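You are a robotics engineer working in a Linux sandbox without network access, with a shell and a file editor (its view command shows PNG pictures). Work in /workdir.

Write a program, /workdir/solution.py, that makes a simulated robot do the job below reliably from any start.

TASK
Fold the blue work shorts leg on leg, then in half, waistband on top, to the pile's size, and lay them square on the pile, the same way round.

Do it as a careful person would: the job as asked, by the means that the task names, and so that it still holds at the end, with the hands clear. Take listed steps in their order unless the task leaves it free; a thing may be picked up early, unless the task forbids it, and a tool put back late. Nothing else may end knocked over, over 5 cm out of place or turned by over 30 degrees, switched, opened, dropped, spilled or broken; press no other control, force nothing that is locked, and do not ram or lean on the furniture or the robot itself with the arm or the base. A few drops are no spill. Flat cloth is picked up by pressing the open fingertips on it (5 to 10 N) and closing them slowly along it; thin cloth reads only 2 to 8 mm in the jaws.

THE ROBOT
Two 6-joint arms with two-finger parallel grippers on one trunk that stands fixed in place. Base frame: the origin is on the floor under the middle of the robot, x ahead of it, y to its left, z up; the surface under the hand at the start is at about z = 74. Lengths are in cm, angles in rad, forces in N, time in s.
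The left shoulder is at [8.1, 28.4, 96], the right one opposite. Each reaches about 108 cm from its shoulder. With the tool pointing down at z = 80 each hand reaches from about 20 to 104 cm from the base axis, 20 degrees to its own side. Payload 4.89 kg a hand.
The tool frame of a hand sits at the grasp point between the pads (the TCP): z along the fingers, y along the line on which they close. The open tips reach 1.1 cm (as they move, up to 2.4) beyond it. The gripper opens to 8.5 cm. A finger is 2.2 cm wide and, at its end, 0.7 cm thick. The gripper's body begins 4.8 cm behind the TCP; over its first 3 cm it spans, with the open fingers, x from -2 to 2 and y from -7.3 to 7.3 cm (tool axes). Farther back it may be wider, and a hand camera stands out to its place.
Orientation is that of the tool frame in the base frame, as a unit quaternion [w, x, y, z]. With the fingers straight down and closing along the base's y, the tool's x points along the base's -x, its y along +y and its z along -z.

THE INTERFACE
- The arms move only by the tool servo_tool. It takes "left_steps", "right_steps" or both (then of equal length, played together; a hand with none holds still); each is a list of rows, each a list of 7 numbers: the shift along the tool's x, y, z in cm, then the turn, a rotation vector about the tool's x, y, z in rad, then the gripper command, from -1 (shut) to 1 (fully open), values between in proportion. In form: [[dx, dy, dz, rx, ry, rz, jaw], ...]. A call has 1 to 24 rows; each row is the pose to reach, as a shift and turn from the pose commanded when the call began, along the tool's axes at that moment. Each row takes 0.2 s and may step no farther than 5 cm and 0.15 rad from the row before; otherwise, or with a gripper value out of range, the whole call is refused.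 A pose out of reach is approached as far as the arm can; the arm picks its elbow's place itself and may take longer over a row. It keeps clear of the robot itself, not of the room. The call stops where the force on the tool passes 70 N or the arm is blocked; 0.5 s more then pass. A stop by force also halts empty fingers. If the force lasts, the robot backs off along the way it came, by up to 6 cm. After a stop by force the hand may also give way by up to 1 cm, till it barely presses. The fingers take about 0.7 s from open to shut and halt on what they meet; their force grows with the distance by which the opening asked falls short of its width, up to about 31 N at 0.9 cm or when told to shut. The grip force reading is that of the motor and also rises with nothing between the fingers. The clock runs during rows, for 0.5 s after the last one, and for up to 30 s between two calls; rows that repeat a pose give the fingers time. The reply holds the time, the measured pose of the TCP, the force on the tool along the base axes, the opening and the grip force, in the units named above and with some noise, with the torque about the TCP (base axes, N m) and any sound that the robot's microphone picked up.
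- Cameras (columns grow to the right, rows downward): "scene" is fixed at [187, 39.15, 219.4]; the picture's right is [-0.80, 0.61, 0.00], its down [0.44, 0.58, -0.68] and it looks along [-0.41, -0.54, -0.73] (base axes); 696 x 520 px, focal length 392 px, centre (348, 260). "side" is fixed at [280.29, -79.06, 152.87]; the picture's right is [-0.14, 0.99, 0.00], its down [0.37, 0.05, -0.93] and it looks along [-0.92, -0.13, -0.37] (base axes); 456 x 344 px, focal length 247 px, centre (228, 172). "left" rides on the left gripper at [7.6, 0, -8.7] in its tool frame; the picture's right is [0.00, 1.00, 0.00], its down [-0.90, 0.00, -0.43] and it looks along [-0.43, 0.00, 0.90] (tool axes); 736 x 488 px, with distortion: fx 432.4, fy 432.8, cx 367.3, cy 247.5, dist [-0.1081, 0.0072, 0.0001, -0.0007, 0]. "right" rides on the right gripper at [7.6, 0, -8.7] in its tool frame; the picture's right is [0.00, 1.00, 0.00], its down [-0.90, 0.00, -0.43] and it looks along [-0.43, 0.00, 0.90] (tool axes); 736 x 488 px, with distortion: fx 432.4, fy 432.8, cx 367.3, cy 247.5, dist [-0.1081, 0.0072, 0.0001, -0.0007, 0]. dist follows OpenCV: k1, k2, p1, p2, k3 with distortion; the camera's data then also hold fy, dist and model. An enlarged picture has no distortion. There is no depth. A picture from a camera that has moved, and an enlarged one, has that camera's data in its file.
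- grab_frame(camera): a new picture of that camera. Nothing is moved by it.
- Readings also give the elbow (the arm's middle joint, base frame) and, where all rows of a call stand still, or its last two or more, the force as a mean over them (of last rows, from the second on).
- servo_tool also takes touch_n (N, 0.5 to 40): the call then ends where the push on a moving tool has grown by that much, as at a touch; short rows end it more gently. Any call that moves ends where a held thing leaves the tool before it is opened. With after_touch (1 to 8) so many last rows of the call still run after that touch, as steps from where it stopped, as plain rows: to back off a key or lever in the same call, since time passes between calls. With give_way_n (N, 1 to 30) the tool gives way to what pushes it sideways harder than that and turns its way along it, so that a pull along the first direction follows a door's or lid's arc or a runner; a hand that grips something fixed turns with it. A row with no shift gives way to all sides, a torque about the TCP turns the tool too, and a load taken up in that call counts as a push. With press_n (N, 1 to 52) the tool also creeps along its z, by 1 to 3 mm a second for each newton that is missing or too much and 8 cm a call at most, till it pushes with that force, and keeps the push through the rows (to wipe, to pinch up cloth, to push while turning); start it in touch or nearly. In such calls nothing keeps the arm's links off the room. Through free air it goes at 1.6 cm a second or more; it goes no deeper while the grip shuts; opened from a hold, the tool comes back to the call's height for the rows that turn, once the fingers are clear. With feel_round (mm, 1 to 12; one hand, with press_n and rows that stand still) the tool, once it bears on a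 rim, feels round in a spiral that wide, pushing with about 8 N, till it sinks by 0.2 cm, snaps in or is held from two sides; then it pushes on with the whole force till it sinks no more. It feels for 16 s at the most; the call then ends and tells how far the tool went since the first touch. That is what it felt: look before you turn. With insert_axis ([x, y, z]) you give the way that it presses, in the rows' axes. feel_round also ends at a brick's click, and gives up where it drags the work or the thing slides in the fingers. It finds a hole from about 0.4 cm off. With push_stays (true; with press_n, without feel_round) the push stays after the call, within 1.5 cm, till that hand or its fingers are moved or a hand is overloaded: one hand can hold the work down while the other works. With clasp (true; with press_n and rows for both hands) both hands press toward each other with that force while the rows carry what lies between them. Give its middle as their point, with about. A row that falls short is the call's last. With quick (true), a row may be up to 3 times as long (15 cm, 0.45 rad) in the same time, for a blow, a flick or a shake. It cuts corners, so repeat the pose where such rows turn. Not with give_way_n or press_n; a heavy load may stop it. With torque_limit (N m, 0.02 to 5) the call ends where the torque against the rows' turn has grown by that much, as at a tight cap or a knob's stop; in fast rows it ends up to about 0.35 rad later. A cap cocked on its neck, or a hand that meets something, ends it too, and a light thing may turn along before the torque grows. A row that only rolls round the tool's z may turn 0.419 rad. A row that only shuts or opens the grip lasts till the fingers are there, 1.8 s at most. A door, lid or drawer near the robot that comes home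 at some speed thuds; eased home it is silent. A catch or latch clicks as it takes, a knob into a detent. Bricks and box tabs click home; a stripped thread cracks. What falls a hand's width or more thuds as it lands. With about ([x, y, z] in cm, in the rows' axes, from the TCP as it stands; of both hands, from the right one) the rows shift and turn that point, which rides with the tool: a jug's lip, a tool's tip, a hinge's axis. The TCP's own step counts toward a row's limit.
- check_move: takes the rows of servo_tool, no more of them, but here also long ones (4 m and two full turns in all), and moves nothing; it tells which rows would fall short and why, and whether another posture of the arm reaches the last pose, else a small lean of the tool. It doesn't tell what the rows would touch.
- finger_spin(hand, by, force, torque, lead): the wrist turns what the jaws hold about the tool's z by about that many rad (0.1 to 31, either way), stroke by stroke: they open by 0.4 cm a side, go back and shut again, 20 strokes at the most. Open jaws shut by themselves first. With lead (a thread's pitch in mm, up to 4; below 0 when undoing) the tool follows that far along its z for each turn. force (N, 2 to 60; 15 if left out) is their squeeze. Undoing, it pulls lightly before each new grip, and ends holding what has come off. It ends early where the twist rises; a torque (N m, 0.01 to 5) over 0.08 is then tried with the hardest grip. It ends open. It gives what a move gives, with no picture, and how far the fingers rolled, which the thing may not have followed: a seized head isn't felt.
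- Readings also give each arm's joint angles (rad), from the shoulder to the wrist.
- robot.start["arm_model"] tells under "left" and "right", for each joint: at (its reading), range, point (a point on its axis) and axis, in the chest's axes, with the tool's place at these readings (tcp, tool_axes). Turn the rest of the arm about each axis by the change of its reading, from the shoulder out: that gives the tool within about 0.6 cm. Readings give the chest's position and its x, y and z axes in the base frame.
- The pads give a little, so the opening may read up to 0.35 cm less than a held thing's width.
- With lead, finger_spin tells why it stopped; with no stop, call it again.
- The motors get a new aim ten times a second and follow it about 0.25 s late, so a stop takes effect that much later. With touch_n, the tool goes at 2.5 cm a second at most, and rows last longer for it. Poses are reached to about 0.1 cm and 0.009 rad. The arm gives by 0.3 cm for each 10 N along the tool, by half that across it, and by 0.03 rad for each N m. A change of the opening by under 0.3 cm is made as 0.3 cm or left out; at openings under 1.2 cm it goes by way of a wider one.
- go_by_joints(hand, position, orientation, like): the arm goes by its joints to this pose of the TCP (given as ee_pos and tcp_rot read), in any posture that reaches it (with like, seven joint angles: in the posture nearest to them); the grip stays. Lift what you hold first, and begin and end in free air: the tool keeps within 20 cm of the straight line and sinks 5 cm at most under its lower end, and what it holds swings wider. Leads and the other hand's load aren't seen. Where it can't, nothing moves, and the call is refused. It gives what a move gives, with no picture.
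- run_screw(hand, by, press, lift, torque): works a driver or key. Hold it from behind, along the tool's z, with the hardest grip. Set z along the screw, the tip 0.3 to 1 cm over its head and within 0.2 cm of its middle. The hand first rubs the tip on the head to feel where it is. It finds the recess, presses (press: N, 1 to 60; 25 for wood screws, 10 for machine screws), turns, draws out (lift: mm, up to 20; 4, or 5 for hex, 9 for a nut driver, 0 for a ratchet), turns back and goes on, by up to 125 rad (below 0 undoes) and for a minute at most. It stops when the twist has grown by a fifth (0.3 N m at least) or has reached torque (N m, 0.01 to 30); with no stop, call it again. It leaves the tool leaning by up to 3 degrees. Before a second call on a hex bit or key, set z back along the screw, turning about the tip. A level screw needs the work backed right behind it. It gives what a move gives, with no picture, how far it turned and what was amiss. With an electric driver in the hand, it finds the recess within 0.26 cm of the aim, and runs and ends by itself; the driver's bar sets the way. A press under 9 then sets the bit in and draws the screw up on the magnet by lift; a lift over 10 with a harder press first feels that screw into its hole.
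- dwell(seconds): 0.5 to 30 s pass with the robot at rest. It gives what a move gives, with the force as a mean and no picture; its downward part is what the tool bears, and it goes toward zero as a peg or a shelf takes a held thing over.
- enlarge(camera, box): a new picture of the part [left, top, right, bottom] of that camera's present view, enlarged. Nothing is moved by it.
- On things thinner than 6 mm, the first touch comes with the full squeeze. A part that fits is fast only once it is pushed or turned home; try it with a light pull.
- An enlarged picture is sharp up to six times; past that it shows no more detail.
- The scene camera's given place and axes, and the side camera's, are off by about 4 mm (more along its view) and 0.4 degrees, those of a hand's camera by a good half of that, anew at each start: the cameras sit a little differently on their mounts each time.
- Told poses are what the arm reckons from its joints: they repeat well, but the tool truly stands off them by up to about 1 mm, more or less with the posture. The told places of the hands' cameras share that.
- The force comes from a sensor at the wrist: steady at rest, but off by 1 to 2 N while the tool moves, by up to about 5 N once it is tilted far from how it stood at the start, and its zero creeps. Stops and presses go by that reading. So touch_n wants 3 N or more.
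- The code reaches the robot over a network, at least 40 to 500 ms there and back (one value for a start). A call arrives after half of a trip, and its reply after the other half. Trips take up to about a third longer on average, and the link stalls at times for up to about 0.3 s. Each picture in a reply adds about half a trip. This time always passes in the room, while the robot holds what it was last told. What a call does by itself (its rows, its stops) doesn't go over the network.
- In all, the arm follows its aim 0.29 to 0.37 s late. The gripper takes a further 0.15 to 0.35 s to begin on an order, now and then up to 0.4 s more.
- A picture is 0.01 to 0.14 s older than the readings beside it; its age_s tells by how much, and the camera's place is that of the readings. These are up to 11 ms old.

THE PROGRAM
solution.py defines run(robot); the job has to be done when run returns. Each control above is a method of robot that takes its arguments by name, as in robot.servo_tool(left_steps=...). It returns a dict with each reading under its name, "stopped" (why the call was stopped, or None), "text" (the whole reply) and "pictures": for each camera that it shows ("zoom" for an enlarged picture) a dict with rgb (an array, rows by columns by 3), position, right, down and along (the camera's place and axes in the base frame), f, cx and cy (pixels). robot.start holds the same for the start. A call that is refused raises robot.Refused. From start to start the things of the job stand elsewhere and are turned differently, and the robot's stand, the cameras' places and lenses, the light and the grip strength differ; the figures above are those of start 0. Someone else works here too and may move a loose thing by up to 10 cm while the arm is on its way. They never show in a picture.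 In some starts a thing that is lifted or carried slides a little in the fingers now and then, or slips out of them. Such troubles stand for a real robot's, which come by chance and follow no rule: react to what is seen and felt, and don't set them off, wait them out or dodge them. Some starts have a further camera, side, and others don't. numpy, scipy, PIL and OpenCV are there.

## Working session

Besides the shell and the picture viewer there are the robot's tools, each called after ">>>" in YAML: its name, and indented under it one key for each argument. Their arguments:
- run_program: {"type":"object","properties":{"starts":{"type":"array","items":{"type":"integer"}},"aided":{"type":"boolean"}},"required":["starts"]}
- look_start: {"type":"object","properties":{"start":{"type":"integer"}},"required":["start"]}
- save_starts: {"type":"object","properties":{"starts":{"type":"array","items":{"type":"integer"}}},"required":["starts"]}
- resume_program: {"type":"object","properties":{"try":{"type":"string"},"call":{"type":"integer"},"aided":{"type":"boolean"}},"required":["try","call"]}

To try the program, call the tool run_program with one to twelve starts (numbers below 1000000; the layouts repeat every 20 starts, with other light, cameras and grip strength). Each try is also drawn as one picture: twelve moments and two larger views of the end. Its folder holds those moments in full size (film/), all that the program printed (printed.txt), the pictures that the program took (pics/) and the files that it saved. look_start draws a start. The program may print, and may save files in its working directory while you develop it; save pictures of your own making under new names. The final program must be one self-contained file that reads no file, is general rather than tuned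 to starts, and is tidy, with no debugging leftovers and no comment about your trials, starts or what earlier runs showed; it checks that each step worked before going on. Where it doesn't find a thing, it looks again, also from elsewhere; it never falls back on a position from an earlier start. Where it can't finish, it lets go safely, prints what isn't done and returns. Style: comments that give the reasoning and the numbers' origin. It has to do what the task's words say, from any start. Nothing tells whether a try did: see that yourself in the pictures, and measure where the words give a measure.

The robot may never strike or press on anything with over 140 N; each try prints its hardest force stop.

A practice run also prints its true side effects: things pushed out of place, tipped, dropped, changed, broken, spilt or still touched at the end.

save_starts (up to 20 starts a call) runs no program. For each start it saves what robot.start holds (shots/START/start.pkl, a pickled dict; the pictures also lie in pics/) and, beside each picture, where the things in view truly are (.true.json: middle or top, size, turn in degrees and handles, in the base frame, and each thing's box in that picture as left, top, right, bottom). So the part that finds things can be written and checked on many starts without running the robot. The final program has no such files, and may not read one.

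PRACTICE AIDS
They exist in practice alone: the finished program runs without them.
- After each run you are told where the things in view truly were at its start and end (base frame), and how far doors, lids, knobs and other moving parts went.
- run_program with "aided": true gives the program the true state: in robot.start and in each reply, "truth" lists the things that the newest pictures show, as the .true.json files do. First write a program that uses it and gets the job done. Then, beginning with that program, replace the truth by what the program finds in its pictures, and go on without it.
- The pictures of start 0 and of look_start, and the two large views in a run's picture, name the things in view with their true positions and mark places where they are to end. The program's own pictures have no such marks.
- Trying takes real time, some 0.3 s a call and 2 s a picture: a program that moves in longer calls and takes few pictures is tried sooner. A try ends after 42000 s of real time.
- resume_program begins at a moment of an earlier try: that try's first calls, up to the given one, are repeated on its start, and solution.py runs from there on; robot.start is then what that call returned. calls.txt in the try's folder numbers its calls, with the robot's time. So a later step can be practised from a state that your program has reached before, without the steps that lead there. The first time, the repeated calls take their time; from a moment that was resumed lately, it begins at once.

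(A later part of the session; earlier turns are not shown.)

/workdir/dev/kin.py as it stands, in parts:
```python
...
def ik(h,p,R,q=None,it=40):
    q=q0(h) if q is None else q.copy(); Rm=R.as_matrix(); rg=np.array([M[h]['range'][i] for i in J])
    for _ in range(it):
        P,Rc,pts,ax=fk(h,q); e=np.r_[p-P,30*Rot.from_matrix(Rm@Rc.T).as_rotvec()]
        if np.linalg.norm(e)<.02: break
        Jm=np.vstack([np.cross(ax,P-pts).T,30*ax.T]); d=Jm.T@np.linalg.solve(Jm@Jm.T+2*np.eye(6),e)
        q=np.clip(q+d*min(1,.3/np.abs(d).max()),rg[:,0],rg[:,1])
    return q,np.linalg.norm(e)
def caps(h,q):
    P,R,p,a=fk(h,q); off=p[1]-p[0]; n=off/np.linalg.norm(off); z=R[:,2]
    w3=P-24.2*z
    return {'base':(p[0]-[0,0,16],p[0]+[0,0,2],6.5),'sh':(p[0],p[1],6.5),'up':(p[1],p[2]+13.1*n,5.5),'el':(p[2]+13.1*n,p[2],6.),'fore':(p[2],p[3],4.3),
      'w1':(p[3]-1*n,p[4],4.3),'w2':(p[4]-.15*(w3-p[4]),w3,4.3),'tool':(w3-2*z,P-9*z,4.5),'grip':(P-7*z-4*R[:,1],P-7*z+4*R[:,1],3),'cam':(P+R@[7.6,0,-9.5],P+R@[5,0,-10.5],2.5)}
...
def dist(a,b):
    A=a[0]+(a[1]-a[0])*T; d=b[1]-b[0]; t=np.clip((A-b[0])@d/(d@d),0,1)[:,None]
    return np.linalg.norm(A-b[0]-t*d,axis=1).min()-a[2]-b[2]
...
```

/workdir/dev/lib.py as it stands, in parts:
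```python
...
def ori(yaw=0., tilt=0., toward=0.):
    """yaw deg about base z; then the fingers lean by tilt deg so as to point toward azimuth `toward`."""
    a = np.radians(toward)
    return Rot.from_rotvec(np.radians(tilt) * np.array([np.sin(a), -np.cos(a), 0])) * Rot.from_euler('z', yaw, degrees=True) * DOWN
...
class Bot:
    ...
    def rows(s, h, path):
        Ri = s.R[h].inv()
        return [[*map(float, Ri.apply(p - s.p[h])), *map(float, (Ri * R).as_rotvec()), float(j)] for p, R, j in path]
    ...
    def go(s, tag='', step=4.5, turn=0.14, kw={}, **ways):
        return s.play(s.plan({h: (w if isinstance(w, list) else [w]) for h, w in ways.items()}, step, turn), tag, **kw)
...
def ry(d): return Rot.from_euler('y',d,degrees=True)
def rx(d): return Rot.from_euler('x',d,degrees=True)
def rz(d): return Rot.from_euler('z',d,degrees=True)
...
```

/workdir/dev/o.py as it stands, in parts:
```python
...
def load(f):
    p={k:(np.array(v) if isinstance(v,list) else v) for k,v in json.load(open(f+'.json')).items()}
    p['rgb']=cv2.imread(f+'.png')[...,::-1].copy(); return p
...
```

View /workdir/dev/a.png

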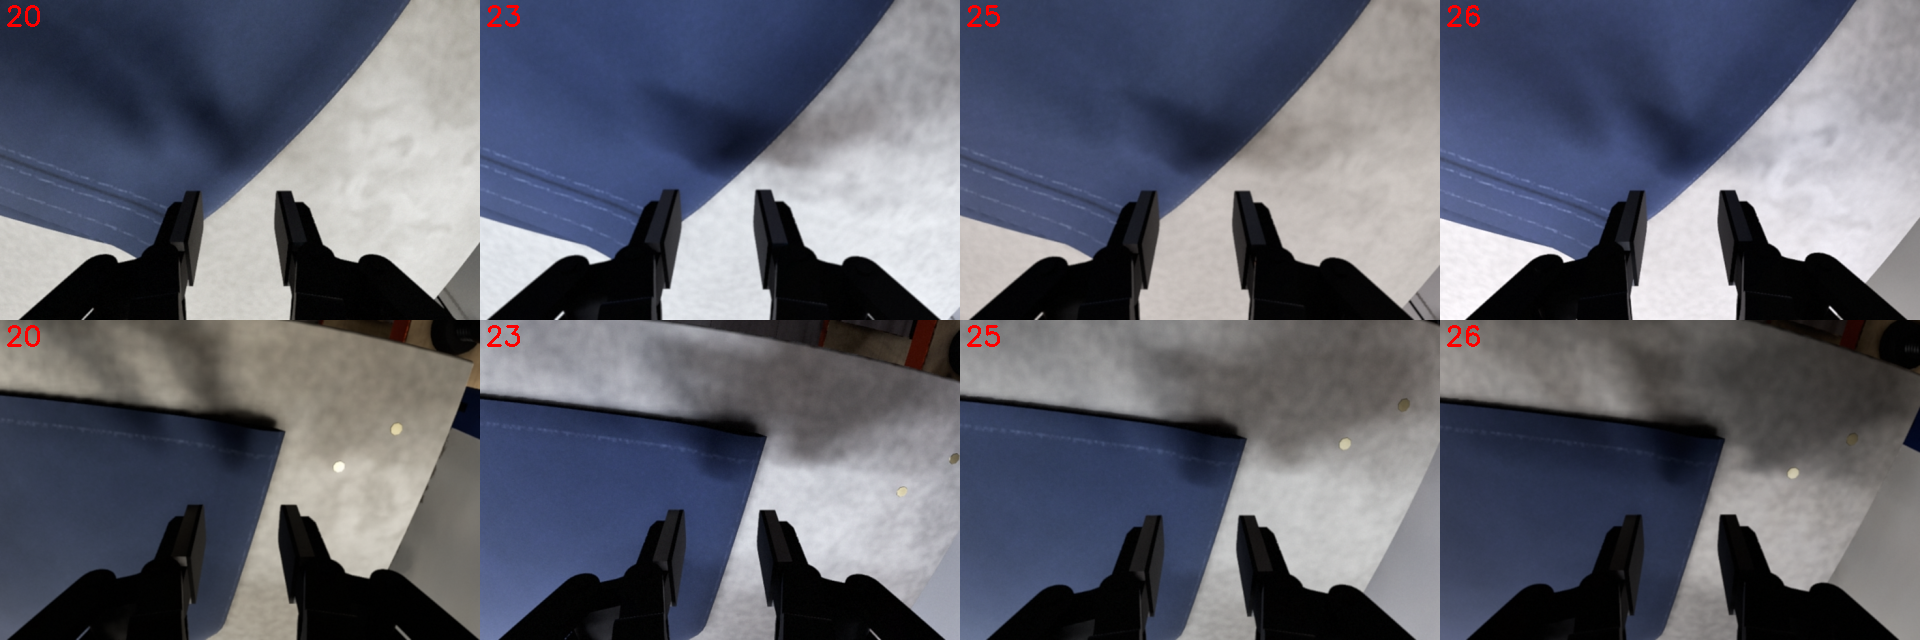

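View /workdir/dev/b.png

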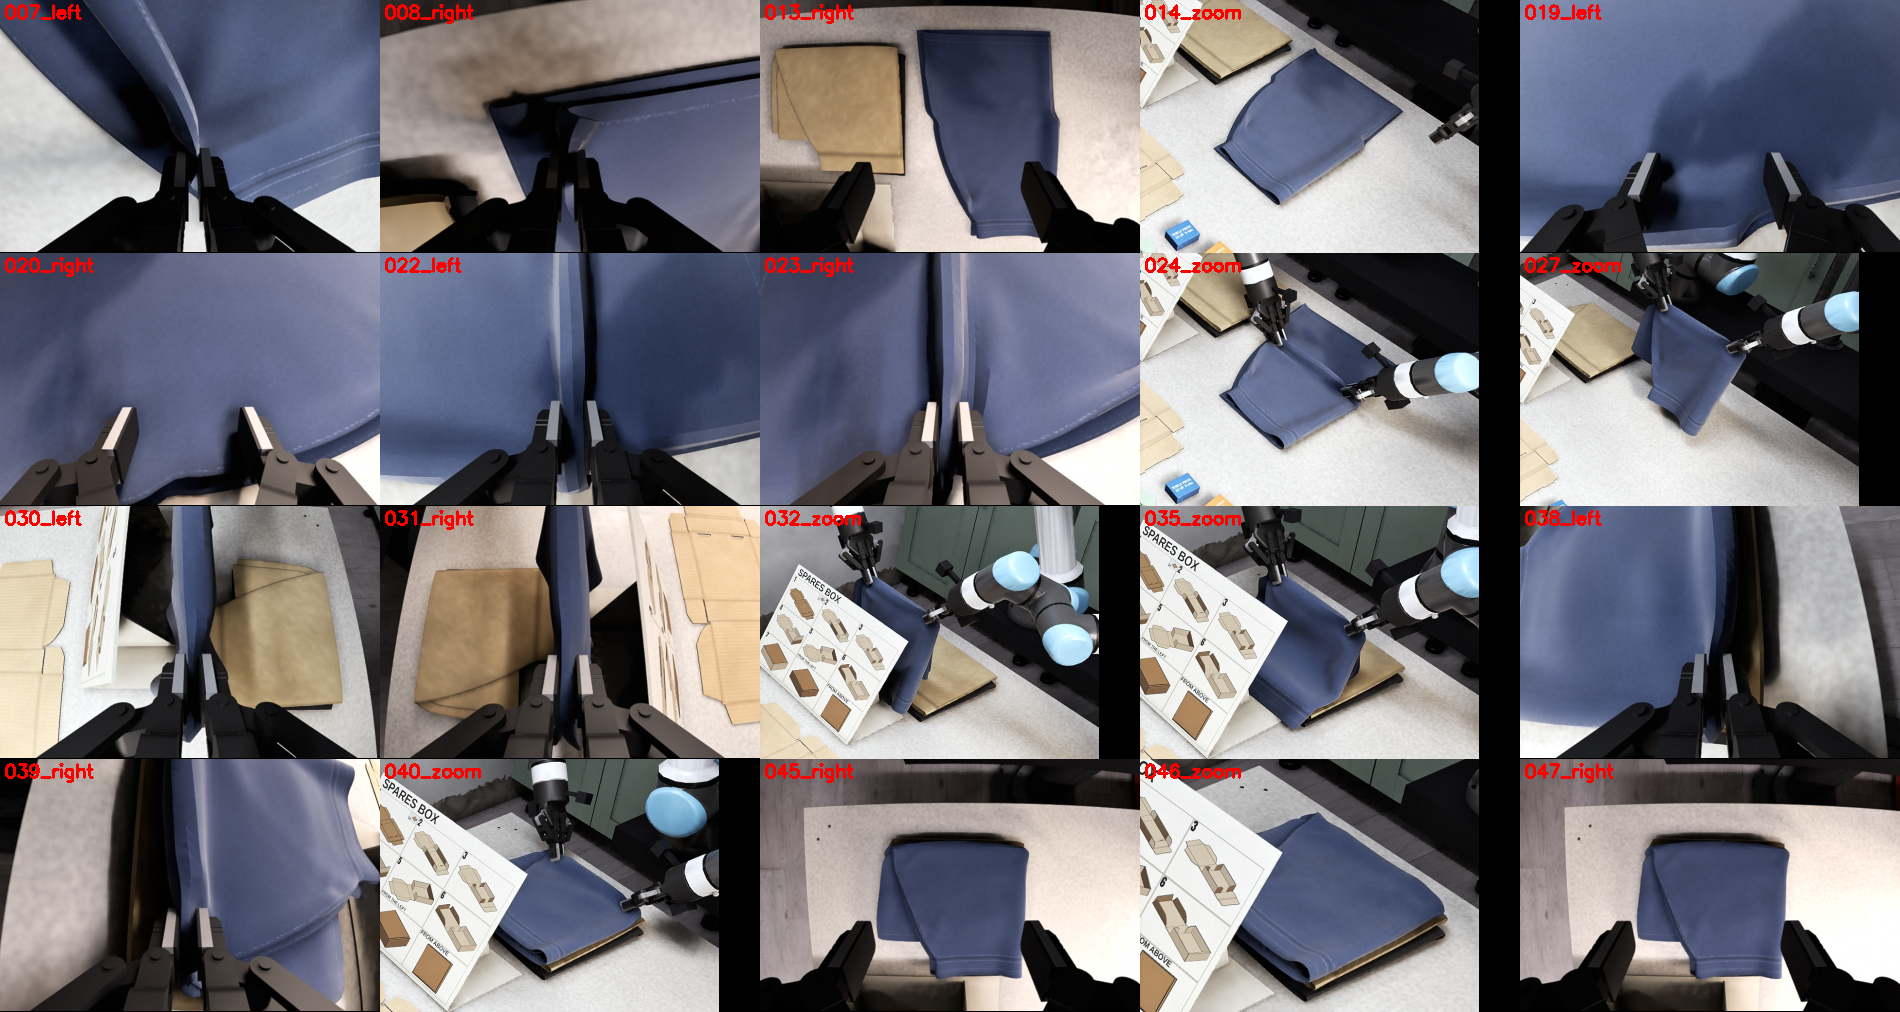

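```bash
cd /workdir; tail -n +68 runs/005_start7/solution.py | head -60; cat runs/005_start7/printed.txt; cat dev/k4.py | head -60
```

```text
def rz(d): return Rot.from_euler('z',d,degrees=True)
def tip(w): return float(np.interp(w,[0,2,4,6,8.5],[2.4,2.37,2.2,1.85,1.1]))
def truth(b,tag='',cam='scene'):
    rep=b.r.grab_frame(camera=cam); t=rep['truth']; t=t['things'] if isinstance(t,dict) else t
    for o in t:
        if 'blue work' in o['name']:
            print('TRUTH',tag,{k:v for k,v in o.items() if k not in('box','name','corners')},flush=True); return o
H=('left','right')
def run(robot):
    b = Bot(robot); b.cams = robot.start['pictures']
    o=truth(b,'start'); c=np.array(o['own_corners']); m=(c[0]+c[1])/2; n=np.array(o['neck'])
    F=rz(np.degrees(np.arctan2(n[1]-m[1],n[0]-m[0]))); O=np.array([m[0],m[1],74.])
    W=3.4; j=jaw_for(W)
    edge={'left':np.array([39,22.7,0]),'right':np.array([7,30.85,0])}
    nrm=rz(14).apply([0,1,0]); R0=F*rz(14)*ori()
    g={h:edge[h]+nrm*(.3-W/2) for h in H}
    p={h:O+F.apply(g[h])+[0,0,tip(W)+.4] for h in H}
    b.go('pre', left=[(p['left']+[0,0,14],R0,j),(p['left']+[0,0,4],),(p['left']+[0,0,.3],)], right=[(p['right']+[0,-25,10],R0,j),(p['right']+[0,-6,4],),(p['right']+[0,0,.3],)])
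    b.play({h:[b.cur(h)]*6 for h in H},'press',press_n=7)
    b.pic('left'); b.pic('right')
    ws=np.linspace(W,.4,8)[1:]; N=F.apply(nrm)
    b.play({h:[(b.p[h]-N*(W-w)/2,b.R[h],jaw_for(w) if w>1.2 else -1) for w in ws]+[(b.p[h]-N*(W-.4)/2,b.R[h],-1)]*3 for h in H},'pinch',press_n=7)
    b.pic('left'); b.pic('right'); truth(b,'pinched')
    P={'left':[],'right':[]}
    for h in H:
        q=F.inv().apply(b.p[h]-O); d=q[1]
        for a in np.linspace(0,np.pi,25)[1:]:
            s=a/np.pi; roll=np.interp(s,[0,.25,.7,1],[0,35,35,0]) if h=='right' else np.interp(s,[0,.4,.7,1],[0,20,20,0])
            P[h].append((O+F.apply([q[0],d*np.cos(a),q[2]+.65*d*abs(np.sin(a))**1.3+1.*s]),F*rx(roll)*rz(14*np.cos(a))*ori(),-1))
    b.play({h:P[h][:12] for h in P},'flip1'); b.zoom(O+[24,0,6],50)
    b.play({h:P[h][12:] for h in P},'flip2'); b.zoom(O+[24,-10,4],40); b.pic('left'); b.pic('right'); truth(b,'flipped')
    j=jaw_for(2.5); N=F.apply(rz(-14).apply([0,-1,0]))
    b.play({h:[(b.p[h],b.R[h],j)]*2+[(b.p[h]+N*k+[0,0,z],b.R[h],j) for k,z in((1,0),(2,0),(3,0),(4,0),(5,0),(5.5,1.5),(5.5,4))] for h in P},'release')
    truth(b,'released'); b.zoom(O+[24,-10,4],40)
    b.go('look', left=([60,25,110],ori(),1), right=(O+[17,-15,38],ori(0,15,180),1))
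    b.pic('right'); b.zoom(O+[24,-12,2],40); truth(b,'end')
TRUTH start {'centre': [53.8, 5.0, 74.3], 'top_z': 75.8, 'own_corners': [[30.0, 36.7, 74.7], [30.0, -26.7, 74.7], [78.0, -14.8, 74.7], [77.9, 24.5, 75.1]], 'lies_open': 1.0, 'neck': [78.0, 5.0, 74.2]}
[pre] t=4.8 wall=1178 stop=None | l p=[69.4, 26.35, 76.96] F=[0.2, -0.1, 0.1] w=3.41 g=0.0 | r p=[37.43, 34.48, 77.04] F=[-0.5, -0.2, 0.1] w=3.35 g=0.0
[press] t=6.7 wall=1212 stop=None | l p=[69.38, 26.34, 76.52] F=[-0.6, 0.2, 6.7] w=3.41 g=0.3 | r p=[37.38, 34.55, 76.52] F=[-0.9, -0.9, 7.8] w=3.41 g=1.4
[pinch] t=9.6 wall=1275 stop=None | l p=[69.73, 24.96, 76.67] F=[-2.7, 2.9, 7.6] w=0.75 g=23.0 | r p=[37.85, 33.11, 76.69] F=[0.8, 1.5, 7.0] w=0.6 g=19.4
TRUTH pinched {'centre': [53.9, 5.1, 74.3], 'top_z': 75.7, 'own_corners': [[32.2, 36.8, 74.2], [30.1, -26.7, 74.5], [78.0, -14.7, 74.5], [77.7, 24.7, 74.9]], 'lies_open': 0.99, 'neck': [78.0, 5.1, 74.2]}
[flip1] t=13.9 wall=1367 stop=None | l p=[69.74, 4.98, 89.82] F=[-0.3, 1.0, -0.1] w=0.72 g=21.4 | r p=[37.7, 5.11, 95.34] F=[-0.6, 0.8, -3.8] w=0.56 g=18.3
[flip2] t=17.1 wall=1444 stop=None | l p=[69.6, -15.09, 77.33] F=[-2.3, -0.2, 0.4] w=0.68 g=21.0 | r p=[37.75, -23.21, 77.9] F=[2.9, 1.6, 0.5] w=0.52 g=18.2
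TRUTH flipped {'centre': [54.1, -9.1, 74.6], 'top_z': 77.5, 'own_corners': [[35.4, -17.7, 76.2], [30.1, -26.7, 74.4], [78.0, -14.8, 74.4], [77.5, -14.5, 75.8]], 'lies_open': 0.5, 'neck': [78.0, 4.4, 75.5]}
[release] t=20.5 wall=1580 stop=None | l p=[68.39, -20.32, 81.32] F=[-0.2, 0.1, -0.3] w=2.48 g=0.1 | r p=[36.33, -28.47, 81.8] F=[-0.3, 0.2, -0.4] w=2.52 g=0.0
TRUTH released {'centre': [53.9, -9.6, 74.5], 'top_z': 76.6, 'own_corners': [[30.7, -26.4, 76.2], [30.1, -26.7, 74.2], [78.0, -14.8, 74.3], [76.5, -16.6, 74.8]], 'lies_open': 0.5, 'neck': [77.9, 2.6, 76.3]}
[look] t=24.9 wall=1599 stop=None | l p=[59.99, 24.99, 109.63] F=[0.1, -0.4, 0.0] w=8.48 g=0.1 | r p=[46.83, -9.84, 111.99] F=[1.0, -0.2, -0.9] w=8.52 g=0.0
TRUTH end {'centre': [53.9, -9.6, 74.5], 'top_z': 76.6, 'own_corners': [[30.7, -26.4, 76.2], [30.1, -26.7, 74.2], [78.0, -14.8, 74.3], [76.5, -16.6, 74.8]], 'lies_open': 0.5, 'neck': [77.9, 2.6, 76.3]}
from kin import *
import re
for t,ps,x in pickle.load(open('/workdir/runs/003_start1/chk.pkl','rb')):
    o=trace([[(p,Rot.from_quat(q)) for p,q in w] for w in ps],False)
    print(t,[round(float(a[2][0]),1) for a in o],min(a[2] for a in o)[1])
    print('     ',re.sub(r'; (another|no clear)[^)]*|hand would fall short','',x).replace('\n',' | '))
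```

```bash
cd /workdir; cat > dev/lay.py <<'E'
import pickle,glob,numpy as np,json
L={}
def things(t): return t['things'] if isinstance(t,dict) else t
for s in range(20):
    fs=glob.glob(f'/workdir/shots/{s}/**/*.true.json',recursive=True); th={}
    for f in fs:
        for o in things(json.load(open(f))): th[o['name']]=o
    L[s]=th
for d in glob.glob('/workdir/runs/007_start*'):
    out,st=pickle.load(open(d+'/survey.pkl','rb'))
    for o in things(out[2][4]): L[int(d[-2:])%20][o['name']]=o
LAY={}
for s in range(20):
    b=L[s]['blue work shorts']; c=np.array(b['own_corners']); m=(c[0]+c[1])/2; n=np.array(b['neck'])
    p=L[s].get('folded beige shorts')
    LAY[s]=(round(m[0],1),round(m[1],1),round(np.degrees(np.arctan2(n[1]-m[1],n[0]-m[0])),1),*( (p['centre'][0],p['centre'][1],p['yaw']+90) if p else (None,)*3))
    print(s,[float(v) if v is not None else v for v in LAY[s]])
pickle.dump(LAY,open('/workdir/dev/lay.pkl','wb'))
E
python3 dev/lay.py; python3 -c "
import pickle
for t,ps,x in pickle.load(open('/workdir/runs/003_start1/chk.pkl','rb'))[:4]: print(t,x)"
```

```text
0 [30.3, 16.1, -0.4, 46.8, -44.9, -1.0]
1 [25.0, 0.0, 0.0, 38.6, -53.0, 1.0]
2 [25.0, 0.0, 0.0, 42.1, -51.9, 0.0]
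3 [30.0, 5.0, -0.0, 46.4, -49.1, 9.0]
4 [30.0, 5.0, -0.0, 46.1, -50.9, -2.0]
5 [37.8, 4.0, -0.1, 50.8, -57.6, 5.0]
6 [28.0, 15.2, 3.8, 40.5, -46.1, 7.0]
7 [30.0, 5.0, -0.0, 46.8, -45.7, -1.0]
8 [25.0, 0.0, 0.0, 41.3, -53.7, 2.0]
9 [25.5, 3.9, 4.9, 41.9, -53.8, -2.0]
10 [22.8, 7.5, -1.9, 41.3, -56.5, -1.0]
11 [25.6, 3.2, 0.0, 41.1, -50.0, -2.0]
12 [25.0, 0.0, 0.0, 39.3, -52.0, 3.0]
13 [25.0, 0.0, 0.0, 41.3, -52.6, -5.0]
14 [28.6, 10.4, 5.1, 45.8, -50.1, 7.0]
15 [33.4, 15.8, 0.5, 49.7, -43.8, 1.0]
16 [25.0, 0.0, 0.0, 41.1, -58.5, 3.0]
17 [28.1, 6.4, -3.8, 42.0, -56.1, -2.0]
18 [27.8, 3.4, 0.7, 46.6, -57.9, -2.0]
19 [25.0, 0.0, 0.0, 40.5, -52.3, 5.0]
(25, 0, 0, 0, 0, 0) left hand would fall short: row 8 (row 8: the arm would meet the other arm; short by 3.1 cm and 0.0 rad; another posture of the arm reaches the last pose)
right hand would fall short: row 5, 6, 7, 8, 15 (row 5: the arm would meet the other arm; short by 0.3 cm and 0.0 rad; no clear posture reaches the last pose from here; it does with the tool turned by [-0.262, 0.0, 0.0] rad about the base axes)
(25, 0, 15, 15, 35, 25) every row is in reach
(25, 0, 25, 25, 40, 30) every row is in reach
(22, 7, 0, 0, 35, 35) left hand would fall short: row 9 (row 9: the arm would meet the other arm; short by 4.0 cm and 0.035 rad; another posture of the arm reaches the last pose)
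right hand would fall short: row 5, 6, 7, 8, 9, 13, 14, 15 (row 5: the arm would meet the other arm; short by 1.7 cm and 0.017 rad; another posture of the arm reaches the last pose)
```

```bash
cd /workdir; cat > dev/k6.py <<'E'
from kin import *
import itertools
LAY=pickle.load(open('/workdir/dev/lay.pkl','rb'))
def margin(ql,qr):
    L,R=caps('left',ql),caps('right',qr)
    c=[(dist(a,b)-(1 if 'fore' in (i,j) else 3),'L'+i+'-R'+j) for i,a in L.items() for j,b in R.items()]
    for s,C in (('L',L),('R',R)):
        c+=[(dist(C[i],C[j])-3,s+i+'-'+j) for i in('w2','tool','grip','cam') for j in('base','sh','up')]
        c+=[(dist(C[i],C['fore'])+2,s+i+'-fore') for i in('tool','grip','cam')]
    return min(c)
def poses(px,py,pyaw,u,h,TL,PL,TR,PR,fl=90):
    G=rz(pyaw); PO=np.array([px,py,77.2])+G.apply([-13.9,15.85,0])
    return (PO+G.apply([u,-3.3,h]),G*ry(-PL)*ori(fl,TL,-90)),(PO+G.apply([u,-25.7,h]),G*ry(-PR)*ori(-90,TR,90))
def ev(w):
    ql,el=ik('left',*w[0],it=80); qr,er=ik('right',*w[1],it=80); m=margin(ql,qr)
    if max(el,er)>.1: return (-max(el,er),'Lreach' if el>er else 'Rreach')
    return m
if __name__=='__main__':
  for s in (1,12,19,6,10,16,2,0,5,18):
    px,py,pyaw=LAY[s][3:]
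    print('layout',s,px,py,pyaw)
    for TL,TR,PR in ((40,40,25),(40,40,0),(50,40,25),(50,50,25),(30,40,25),(40,25,25)):
        a=[ev(poses(px,py,pyaw,1,3.5,TL,PL,TR,PR)) for PL in (30,15,0,-15,-30)]
        f=[ev(poses(px,py,pyaw,29,28.7,TL,PL,TR,0)) for PL in (30,15,0,-15)]
        print('  ',TL,TR,PR,'near',' '.join(f'{m:5.1f}' for m,_ in a),min(a)[1],max(a)[1],' far',' '.join(f'{m:5.1f}' for m,_ in f),min(f)[1])
E
cd dev; time python3 k6.py
```

```text
layout 1 38.6 -53.0 1.0
   40 40 25 near  -6.9  -7.2  -5.2  -2.3  -0.8 Lcam-Rsh Lgrip-Rsh  far   8.8   8.8   8.8   8.5 Ltool-fore
   40 40 0 near  -7.2  -7.4  -5.3  -2.3  -1.9 Lcam-Rsh Lgrip-Rsh  far   8.8   8.8   8.8   8.5 Ltool-fore
   50 40 25 near  -5.6  -5.9  -4.2  -1.6  -1.4 Lcam-Rsh Lreach  far   8.8   8.8   8.6   8.4 Ltool-fore
   50 50 25 near  -5.9  -6.2  -4.5  -1.8  -1.4 Lcam-Rsh Lreach  far   8.7   8.7   8.6   8.4 Ltool-fore
   30 40 25 near  -7.1  -7.5  -5.4  -2.4  -1.6 Lcam-Rsh Lgrip-Rsh  far   8.8   8.8   8.8  -0.6 Lreach
   40 25 25 near  -6.6  -6.8  -4.9  -2.0  -0.4 Lcam-Rsh Lgrip-Rsh  far   9.0   9.0   8.8   8.5 Ltool-fore
layout 12 39.3 -52.0 3.0
   40 40 25 near  -7.0  -7.1  -5.0  -2.0  -0.8 Lcam-Rsh Lgrip-Rsh  far   8.8   8.8   8.8   8.5 Ltool-fore
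   40 40 0 near  -7.1  -7.2  -4.9  -2.2  -1.8 Lcam-Rsh Lgrip-Rsh  far   8.8   8.8   8.8   8.5 Ltool-fore
   50 40 25 near  -5.8  -5.9  -4.1  -1.4  -2.5 Lcam-Rsh Lcam-Rsh  far   8.8   8.8   8.6   8.4 Ltool-fore
   50 50 25 near  -6.1  -6.2  -4.4  -1.6  -2.5 Lcam-Rsh Lcam-Rsh  far   8.7   8.7   8.6   8.4 Ltool-fore
   30 40 25 near  -7.1  -7.3  -5.1  -2.1  -1.6 Lcam-Rsh Lgrip-Rsh  far   8.8   8.8   8.8   8.7 Ltool-fore
   40 25 25 near  -6.7  -6.8  -4.8  -1.8  -0.4 Lcam-Rsh Lgrip-Rsh  far   9.0   9.0   8.8   8.5 Ltool-fore
layout 19 40.5 -52.3 5.0
   40 40 25 near  -7.2  -6.9  -4.5  -1.7  -1.2 Lcam-Rsh Lgrip-Rsh  far   8.8   8.8   8.8   8.5 Ltool-fore
   40 40 0 near  -6.5  -6.2  -4.0  -2.3  -1.8 Lcam-Rsh Lgrip-Rsh  far   8.8   8.8   8.8   8.5 Ltool-fore
   50 40 25 near  -6.6  -6.4  -4.2  -1.3  -3.6 Lcam-Rsh Lcam-Rsh  far   8.8   8.8   8.7   8.4 Ltool-fore
   50 50 25 near  -6.8  -6.5  -4.3  -1.3  -3.6 Lcam-Rsh Lcam-Rsh  far   8.7   8.7   8.7   8.4 Ltool-fore
   30 40 25 near  -6.8  -6.5  -4.3  -2.5  -1.8 Lcam-Rsh Lgrip-Rsh  far   8.8   8.8   8.8   8.7 Ltool-fore
   40 25 25 near  -7.2  -6.9  -4.5  -1.4  -1.0 Lcam-Rsh Lgrip-Rsh  far   9.0   9.0   8.8   8.5 Ltool-fore
layout 6 40.5 -46.1 7.0
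   40 40 25 near  -5.2  -4.9  -3.0  -0.2   1.4 Lcam-Rsh Lgrip-Rsh  far   8.8   8.8   8.8   8.5 Ltool-fore
   40 40 0 near  -6.8  -6.2  -3.8  -0.8  -0.1 Lcam-Rsh Lgrip-Rsh  far   8.8   8.8   8.8   8.5 Ltool-fore
   50 40 25 near  -3.5  -3.2  -1.6   0.8  -3.5 Lcam-Rsh Lcam-Rsh  far   8.8   8.8   8.6   8.4 Ltool-fore
   50 50 25 near  -3.9  -3.6  -1.9   0.5  -3.5 Lcam-Rsh Lcam-Rsh  far   8.7   8.7   8.6   8.4 Ltool-fore
   30 40 25 near  -6.4  -6.0  -3.8  -0.9   0.6 Lcam-Rsh Lgrip-Rsh  far   8.8   8.8   8.8   8.7 Ltool-fore
   40 25 25 near  -4.7  -4.4  -2.5   0.1   1.9 Lcam-Rsh Lgrip-Rsh  far   9.0   9.0   8.8   8.5 Ltool-fore
layout 10 41.3 -56.5 -1.0
   40 40 25 near  -6.3  -5.1  -2.5  -1.1  -0.4 Lcam-Rsh Lgrip-Rsh  far   8.8   8.8   8.7 -12.1 Lreach
   40 40 0 near  -5.9  -4.9  -2.7  -1.2  -0.4 Ltool-Rsh Lgrip-Rsh  far   8.8   8.8   8.7 -12.1 Lreach
   50 40 25 near  -6.2  -5.1  -2.5  -0.3   0.1 Lcam-Rsh Lgrip-Rsh  far   8.8   8.8   8.6   8.4 Ltool-fore
   50 50 25 near  -6.2  -5.1  -2.5  -0.4   0.0 Lcam-Rsh Lgrip-Rsh  far   8.7   8.7   8.6   8.4 Ltool-fore
   30 40 25 near  -6.7  -5.6  -3.2  -1.7  -0.7 Ltool-Rsh Lgrip-Rsh  far   8.8   8.8 -16.6 -28.4 Lreach
   40 25 25 near  -6.4  -5.2  -2.6  -1.0  -0.2 Lcam-Rsh Lgrip-Rsh  far   9.0   9.0   8.7 -12.1 Lreach
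layout 16 41.1 -58.5 3.0
   40 40 25 near  -7.4  -6.9  -4.8  -2.2  -1.5 Ltool-Rsh Lgrip-Rsh  far   8.9   8.9   8.8  -7.8 Lreach
   40 40 0 near  -9.1  -8.3  -5.5  -2.4  -0.8 Ltool-Rsh Lgrip-Rsh  far   8.9   8.9   8.8  -7.8 Lreach
   50 40 25 near  -5.8  -5.3  -3.2  -1.5  -3.3 Lcam-Rsh Lgrip-Rsh  far   8.9   8.9   8.7   8.4 Ltool-fore
   50 50 25 near  -5.6  -5.2  -3.2  -1.5  -3.3 Lcam-Rsh Lgrip-Rsh  far   8.8   8.8   8.7   8.4 Ltool-fore
   30 40 25 near -10.2  -9.3  -6.0  -2.7  -1.6 Ltool-Rsh Lgrip-Rsh  far   8.3   8.9 -15.5 -25.8 Lreach
   40 25 25 near  -7.0  -6.5  -4.5  -2.1  -1.5 Ltool-Rsh Lgrip-Rsh  far   9.1   9.1   8.8  -7.8 Lreach
layout 2 42.1 -51.9 0.0
   40 40 25 near  -5.8  -4.5  -1.8   0.6   1.3 Lcam-Rsh Lgrip-Rsh  far   8.8   8.8   8.7   8.5 Ltool-fore
   40 40 0 near  -5.9  -4.4  -1.6  -0.2   0.5 Lcam-Rsh Lgrip-Rsh  far   8.8   8.8   8.7   8.5 Ltool-fore
   50 40 25 near  -4.6  -3.5  -1.1   1.5   1.9 Lcam-Rsh Lgrip-Rsh  far   8.8   8.8   8.6   8.4 Ltool-fore
   50 50 25 near  -4.8  -3.6  -1.2   1.3   1.8 Lcam-Rsh Lgrip-Rsh  far   8.7   8.7   8.6   8.4 Ltool-fore
   30 40 25 near  -6.0  -4.7  -2.0  -0.2   0.7 Lcam-Rsh Lgrip-Rsh  far   8.8   8.8   8.8 -13.0 Lreach
   40 25 25 near  -5.6  -4.3  -1.7   0.9   1.5 Lcam-Rsh Lgrip-Rsh  far   9.0   9.0   8.7   8.5 Ltool-fore
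layout 0 46.8 -44.9 -1.0
   40 40 25 near   0.3   2.1   4.6   6.5   6.5 Lcam-Rsh Rcam-sh  far   8.7   8.7   8.6   8.4 Ltool-fore
   40 40 0 near  -0.4   1.7   4.5   5.7   6.8 Lcam-Rsh Lgrip-Rsh  far   8.7   8.7   8.6   8.4 Ltool-fore
   50 40 25 near   1.8   3.4   5.7   6.5   6.5 Lcam-Rsh Rcam-sh  far   8.7   8.6   8.5   8.3 Ltool-fore
   50 50 25 near   1.7   3.3   5.7   7.3   8.0 Lcam-Rsh Lgrip-Rsh  far   8.6   8.6   8.5   8.3 Ltool-fore
   30 40 25 near  -0.8   1.1   3.8   5.8   6.5 Lcam-Rsh Rcam-sh  far   8.7   8.7   8.7  -4.7 Lreach
   40 25 25 near   0.3   2.1   2.9   2.9   2.9 Lcam-Rsh Rw2-up  far   8.9   8.9   8.6   8.4 Ltool-fore
layout 5 50.8 -57.6 5.0
   40 40 25 near  -4.4  -0.7   3.0   5.2   6.4 Ltool-Rsh Lgrip-Rsh  far   8.8  -6.2 -20.7 -27.2 Lreach
   40 40 0 near  -4.9  -0.7   3.4   6.3   7.5 Ltool-Rsh Lgrip-Rsh  far   8.8  -6.2 -20.7 -27.2 Lreach
   50 40 25 near  -1.5   1.0   3.7   5.3  -1.4 Ltool-Rsh Lgrip-Rsh  far   8.8   8.8  -2.8 -14.7 Lreach
   50 50 25 near  -1.5   0.9   3.7   5.3  -1.4 Ltool-Rsh Lgrip-Rsh  far   8.7   8.7  -2.8 -14.7 Lreach
   30 40 25 near  -6.6  -1.9   2.7   5.4   6.8 Ltool-Rsh Lgrip-Rsh  far  -9.2 -23.1 -31.5 -40.7 Lreach
   40 25 25 near  -4.4  -0.7   3.0   5.2   6.4 Ltool-Rsh Lgrip-Rsh  far   9.0  -6.2 -20.7 -27.2 Lreach
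layout 18 46.6 -57.9 -2.0
   40 40 25 near  -2.8  -0.6   2.1   2.7   3.8 Ltool-Rsh Lgrip-Rsh  far   8.8 -10.7 -23.0 -32.0 Lreach
   40 40 0 near  -3.9  -1.2   2.0   3.3   4.4 Ltool-Rsh Lgrip-Rsh  far   8.8 -10.7 -23.0 -32.0 Lreach
   50 40 25 near  -1.8   0.3   2.7   3.1   3.9 Lcam-Rsh Lgrip-Rsh  far   8.8   8.7 -11.2 -22.1 Lreach
   50 50 25 near  -1.8   0.4   2.7   3.1   3.9 Lcam-Rsh Lgrip-Rsh  far   8.7   8.7 -11.2 -22.1 Lreach
   30 40 25 near  -5.7  -2.4   1.2   2.4   3.8 Ltool-Rsh Lgrip-Rsh  far  -9.6 -23.2 -34.6 -46.2 Lreach
   40 25 25 near  -2.7  -0.6   2.0   2.6   3.8 Ltool-Rsh Lgrip-Rsh  far   9.0 -10.7 -23.0 -32.0 Lreach
real	0m16.801s
user	0m10.675s
sys	0m0.091s
```

```bash
cd /workdir/dev; cat > k7.py <<'E'
from k6 import *
def p1(s,yl,yr,pr=0,pl=0,rollR=35,rollL=20):
    x,y,yw=LAY[s][:3]; F=rz(yw); O=np.array([x,y,74.]); out=[]
    def po(u,d,a,z,yaw,roll,p): return (O+F.apply([u,d*np.cos(a),z+2.6+.65*d*abs(np.sin(a))**1.3+1.9*a/np.pi]),F*rx(roll)*rz(yaw*np.cos(a))*ry(-p)*ori())
    for a,z in [(0,7)]+[(a,0) for a in np.linspace(0,np.pi,9)]:
        t=a/np.pi
        out.append(ev((po(39,20.5,a,z,yl,np.interp(t,[0,.4,.7,1],[0,rollL,rollL,10]),pl),po(3.5,29.5,a,z,yr,np.interp(t,[0,.25,.7,1],[0,rollR,rollR,10]),pr))))
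    return out
if __name__=='__main__':
  for s in (0,1,5,6,9,10,14,15,17):
    for yl,yr,pr in ((16,8,0),(-16,-8,0),(-16,-8,15),(-16,-8,-15)):
        o=p1(s,yl,yr,pr); print(s,yl,yr,pr,' '.join(f'{m:5.1f}' for m,_ in o),min(o)[1])
E
python3 k7.py; python3 - <<'E'
import pickle,numpy as np
out,st=pickle.load(open('/workdir/runs/007_start35/survey.pkl','rb'))
print(out[3][3]['text'][:1500]); print(st['arm_model']['right'])
E
```

```text
0 16 8 0  -1.3   2.4   2.0   4.5   6.0   8.8   8.7   8.7   8.2   8.4 Rreach
0 -16 -8 0  -1.3   2.4   2.0   4.5   5.5   8.8   8.7   8.7   8.2   8.4 Rreach
0 -16 -8 15  -2.1  -0.3  -1.7  -1.0   2.6   8.8   8.9   6.9   3.5   4.0 Lup-Rw2
0 -16 -8 -15 -10.7  -6.1   4.4   5.9   6.7   8.4   8.5   8.6   8.9   9.2 Rreach
1 16 8 0   0.5   2.0   3.6   8.9   8.8   8.7   7.0   0.7  -1.2  -3.3 Rw2-up
1 -16 -8 0   0.5   2.0   3.6   8.1   8.8   8.7   7.0   0.3  -0.7  -3.3 Rw2-up
1 -16 -8 15  -3.6  -1.7  -1.5   6.7   8.9   8.9   1.6  -3.0  -4.6 -13.7 Rreach
1 -16 -8 -15   3.2   3.2   5.8   7.3   8.5   8.5   8.6   4.3   3.1   3.6 Rcam-sh
5 16 8 0   2.1   4.4   5.5   8.4   8.7   8.7   8.6 -12.8 -18.6 -15.9 Lreach
5 -16 -8 0   2.1   4.4   5.5   8.4   8.7   8.7   8.6 -12.8 -18.7 -15.9 Lreach
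5 -16 -8 15  -0.8   2.0   1.2   5.0   6.4   8.9   8.7 -12.8 -18.7 -15.9 Lreach
5 -16 -8 -15   1.1   3.0   5.6   6.7   7.5   8.5   8.6 -12.8 -18.7 -15.9 Lreach
6 16 8 0  -2.0  -0.4  -0.0   4.1   5.0   8.8   8.7   8.7   8.2   8.2 Lup-Rw2
6 -16 -8 0  -2.0  -0.4  -0.0   3.9   4.5   8.8   8.7   8.7   8.2   8.2 Lup-Rw2
6 -16 -8 15  -5.2  -3.4  -4.1  -1.4   3.1   8.8   8.9   6.2   3.0   3.4 Lup-Rw2
6 -16 -8 -15   1.4   1.4   4.4   5.6   6.5   8.5   8.5   8.7   8.9   9.2 Lw2-Rw1
9 16 8 0  -2.2  -0.9   1.7   6.5   8.8   8.7   8.6   6.1   2.8   1.2 Lup-Rw2
9 -16 -8 0  -2.2  -0.9   1.7   5.4   8.8   8.7   8.6   6.1   2.8   1.2 Lup-Rw2
9 -16 -8 15  -6.3  -4.5  -3.7   3.8   8.9   8.9   4.8  -0.4  -1.6  -4.7 Lup-Rw2
9 -16 -8 -15   2.1   3.1   5.5   7.2   8.3   8.5   8.6   8.8   8.4   7.7 Lup-Rw2
10 16 8 0  -2.3  -0.9   1.1   4.2   7.5   8.8   7.8   2.4  -1.4  -2.9 Rw2-up
10 -16 -8 0  -2.3  -0.9   1.1   3.5   6.9   8.8   7.8   2.4  -1.4  -2.9 Rw2-up
10 -16 -8 15  -6.6  -4.7  -4.4   1.7   5.5   8.9   4.6  -3.3  -8.1 -11.0 Rreach
10 -16 -8 -15   0.7   0.7   5.5   5.5   7.6   8.5   8.5   7.0   3.7   3.4 Lw2-Rw1
14 16 8 0  -2.7  -1.0   1.6   5.2   7.8   8.7   8.6   8.7   7.1   6.7 Lup-Rw2
14 -16 -8 0  -2.7  -1.0   1.6   4.5   7.2   8.7   8.6   8.7   7.1   6.7 Lup-Rw2
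14 -16 -8 15  -6.7  -4.5  -3.5   1.7   5.7   8.9   8.8   4.1   1.0   1.1 Lup-Rw2
14 -16 -8 -15   2.2   2.6   5.6   6.4   7.5   8.5   8.5   8.7   9.0   9.2 Lup-Rw2
15 16 8 0  -6.4   3.2   2.9   5.4   7.0   8.8   8.7   8.7   9.0   9.2 Rreach
15 -16 -8 0  -6.4   3.2   2.9   5.4   6.7   8.8   8.7   8.7   9.0   9.2 Rreach
15 -16 -8 15  -1.5   0.7  -0.5   0.1   3.1   8.8   8.9   8.7   5.7   6.2 Lup-Rw2
15 -16 -8 -15 -15.7 -11.8   4.2   5.9   6.7   8.4   8.5   8.6   8.9   9.2 Rreach
17 16 8 0   0.5   2.3   3.8   7.6   8.9   8.8   8.7   4.3   0.9  -0.2 Rw2-up
17 -16 -8 0   0.5   2.3   3.8   7.3   8.6   8.8   8.7   4.3   0.9  -0.2 Rw2-up
17 -16 -8 15  -3.2  -0.9  -1.2   3.0   7.2   8.9   5.9  -1.6  -4.4  -5.8 Rreach
17 -16 -8 -15   1.3   1.4   5.6   6.5   7.4   8.5   8.5   8.7   6.9   6.1 Lw2-Rw1
time: 11.3
left_ee_pos: [72.19, 37.43, 80.98]
left_tcp_rot: [0.001, -0.142, 0.99, 0.0]
left_wrist_force: [0.4, 0.6, -0.2]
left_torque: [-0.1, 0.06, 0.01]
left_gripper_width: 3.4
left_finger_force: 0.1
left_joint angles: [-0.134, 0.628, 0.0, 1.642, 2.271, 1.571, 0.15]
left_elbow: [30.81, 44.7, 130.4]
right_ee_pos: [36.59, 45.01, 80.97]
right_tcp_rot: [0.001, -0.073, 0.997, 0.002]
right_wrist_force: [0.4, 0.5, 0.7]
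right_torque: [-0.08, 0.03, -0.01]
right_gripper_width: 3.43
right_finger_force: 0.0
right_joint angles: [1.087, 1.426, 0.0, 0.068, 1.499, 1.571, 0.941]
right_elbow: [25.0, -4.5, 102.2]
right hand out of reach, approached as far as the arm can: row 24 (row 24: joint 3 at its end (1 is at the shoulder); short by 0.6 cm and 0.0 rad)
left joints allow a turn about the tool's z of: [3.142, -2.793]
right joints allow a turn about the tool's z of: [2.094, -3.84]
chest position: [0.01, 0.02, 96.0]
chest axes: [[1.0, 0.0, -0.0001], [0.0, 1.0, -0.0001], [0.0001, 0.0001, 1.0]]
{'at': [0.1391, 0.36774, 0.0, 1.5406, 1.90852, 1.57115, 0.1391], 'range': [[-2.96706, 2.96706], [-1.65806, 1.95477], [0.0, 0.0], [0.03491, 2.86234], [-1.15192, 4.76475], [-2.96706, 2.96706], [-3.05433, 3.05433]], 'point': [[6.0, -42.0, 0.0], [4.09, -28.33, 0.0], [4.09, -28.33, 0.0], [21.04, -39.19, 39.66], [57.67, -34.06, 26.67], [55.91, -21.49, 26.67], [65.81, -20.1, 16.67]], 'axis': [[0.0, 0.0, 1.0], [-0.1386, 0.9903, 0.0], [0.0, 0.0, 0.0], [-0.1386, 0.9903, 0.0], [0.1386, -0.9903, 0.0], [-0.9904, -0.1386, -0.0001], [0.0001, -0.0003, -1.0]], 'slides': [False, False, False, False, False, False, False], 'tcp': [65.82, -20.11, 2.47], 'tool_axes': [[-1.0, 0.0, -0.0001], [0.0, 1.0, -0.0003], [0.0001, -0.0003, -1.0]]}
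```

```bash
cd /workdir; cat > dev/e7.py <<'E'
H=('left','right')
def run(robot):
    b = Bot(robot); b.say=lambda *a:None
    rng=np.random.default_rng(int(abs(robot.start['left_ee_pos'][0])*100)); out=[]
    def chk(tag,l,r,j):
        rep=robot.check_move(left_steps=b.rows('left',[(l[0],l[1],j)]),right_steps=b.rows('right',[(r[0],r[1],j)]))
        out.append((tag,[(b.p[h],b.R[h].as_quat()) for h in H],[(x[0],x[1].as_quat()) for x in (l,r)],j,rep['text'],[b.last[h+'_joint angles'] for h in H]))
    def p2(px,py,pyaw,u,h,TL,PL,TR,PR):
        G=rz(pyaw); PO=np.array([px,py,77.2])+G.apply([-13.9,15.85,0])
        return (PO+G.apply([u,-3.3,h]),G*ry(-PL)*ori(90,TL,-90)),(PO+G.apply([u,-25.7,h]),G*ry(-PR)*ori(-90,TR,90))
    l,r=p2(40,-52,0,16,13,45,0,40,10)
    b.go(left=[([60,0,108],l[1],-1),l],right=[([50,-50,108],r[1],-1),r])
    for i in range(150):
        a=(rng.uniform(38,43),rng.uniform(-58,-46),rng.uniform(-5,7),rng.uniform(0,7),rng.uniform(3,6),rng.uniform(35,55),rng.uniform(-30,10),rng.uniform(25,45),rng.uniform(0,25))
        chk(('p2',)+a,*p2(*a),-1 if i%2 else 0.)
    def po(O,F,u,d,z,yaw,roll,p): return (O+F.apply([u,d,z]),F*rx(roll)*rz(yaw)*ry(-p)*ori())
    O=np.array([28,8,74.]); F=rz(0)
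    b.go(left=[([55,-10,100],),po(O,F,39,15,15,0,10,0)],right=[([45,-50,100],),po(O,F,8,0,20,0,30,-10),po(O,F,5,18,15,0,30,-10)])
    for i in range(100):
        O=np.array([rng.uniform(21,31),rng.uniform(0,17),74]); F=rz(rng.uniform(-4,6)); z=rng.uniform(2.6,8)
        chk(('p1a',),po(O,F,39,21,z,-16,0,rng.uniform(-10,15)),po(O,F,3.5,30,z,-8,0,rng.uniform(-15,10)),0.)
    O=np.array([28,3,74.]); F=rz(0)
    b.go(left=po(O,F,39,-10,15,0,10,0),right=po(O,F,5,-18,15,0,20,-10))
    for i in range(80):
        O=np.array([rng.uniform(21,28),rng.uniform(-2,8),74]); F=rz(rng.uniform(-4,6)); z=rng.uniform(4,8)
        chk(('p1b',),po(O,F,39,-21,z,16,0,10),po(O,F,3.5,-rng.uniform(30,35),z,8,rng.uniform(0,15),rng.uniform(-15,5)),0.)
    pickle.dump((out,robot.start['arm_model']),open('chk.pkl','wb'))
E
cat dev/lib.py dev/e7.py > solution.py
```

```text
(no output)
```

>>> run_program:
  starts: [1]

```text
start 1: the program ran to its end; ended at 41 s after 333 calls; force stops 0; side effects: none; picture: runs/008_start1/film.png
truly, at the start (base frame, cm): blue work shorts middle [48.8, 0.0, 74.3], its own corners (two of the hem, then the upper outer ends) [[25.0, 31.7, 74.7], [25.0, -31.7, 74.7], [73.0, -19.8, 74.7], [72.9, 19.5, 75.1]], the middle of its top edge [73.0, 0.0, 74.2], 100% lying open; folded beige shorts middle [38.6, -53.0, 76.4], turned -89.0 degrees; folded black shorts middle [37.8, -53.2, 74.8], turned -91.0 degrees; orange packet middle [94.5, 2.5, 75.2], turned -176.0 degrees
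truly, at the end (base frame, cm): blue work shorts middle [48.8, 0.0, 74.3], its own corners (two of the hem, then the upper outer ends) [[25.0, 31.7, 74.7], [25.0, -31.7, 74.7], [73.0, -19.8, 74.7], [72.9, 19.5, 75.1]], the middle of its top edge [73.0, 0.0, 74.2], 100% lying open; spares box right front ear middle [84.9, -21.1, 74.1], turned to -0.0 degrees (shut 90.0, open 0.0); orange packet middle [94.5, 2.5, 75.2], turned -176.0 degrees; blue packet middle [96.0, -5.5, 75.1], turned 176.0 degrees; spares box inner wall middle [96.0, -15.8, 74.1], turned to 0.0 degrees (shut 90.0, open 0.0); spares box wall top middle [96.0, -18.5, 74.1], turned to -0.0 degrees (shut 90.0, open 0.0); spares box right side middle [84.9, -32.8, 74.1], turned to 0.0 degrees (shut 90.0, open 0.0); spares box front wall middle [96.0, -21.3, 74.1], turned to -0.0 degrees (shut 90.0, open 0.0); folded beige shorts middle [38.6, -53.0, 76.4], turned -89.0 degrees; folded black shorts middle [37.8, -53.2, 74.8], turned -91.0 degrees; brass doorknob middle [104.0, 1.5, 75.5], turned 90.0 degrees; paint pot middle [105.0, -6.5, 75.8], turned 90.0 degrees; spares box middle [96.0, -32.8, 74.1], turned 180.0 degrees; spares box right back ear middle [85.0, -44.4, 74.1], turned to 0.0 degrees (shut 90.0, open 0.0)
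truly, parts that move: spares box right front ear turns from 90 (shut) to 0 (open) degrees: -0 at the start, -0 to -0 on the way, -0 at the end; spares box inner wall turns from 90 (shut) to 0 (open) degrees: 0 at the start, 0 to 0 on the way, 0 at the end; spares box wall top turns from 90 (shut) to 0 (open) degrees: -0 at the start, -0 to -0 on the way, -0 at the end; spares box right side turns from 90 (shut) to 0 (open) degrees: 0 at the start, 0 to 0 on the way, 0 at the end; spares box front wall turns from 90 (shut) to 0 (open) degrees: -0 at the start, -0 to -0 on the way, -0 at the end; spares box right back ear turns from 90 (shut) to 0 (open) degrees: 0 at the start, 0 to 0 on the way, 0 at the end
```

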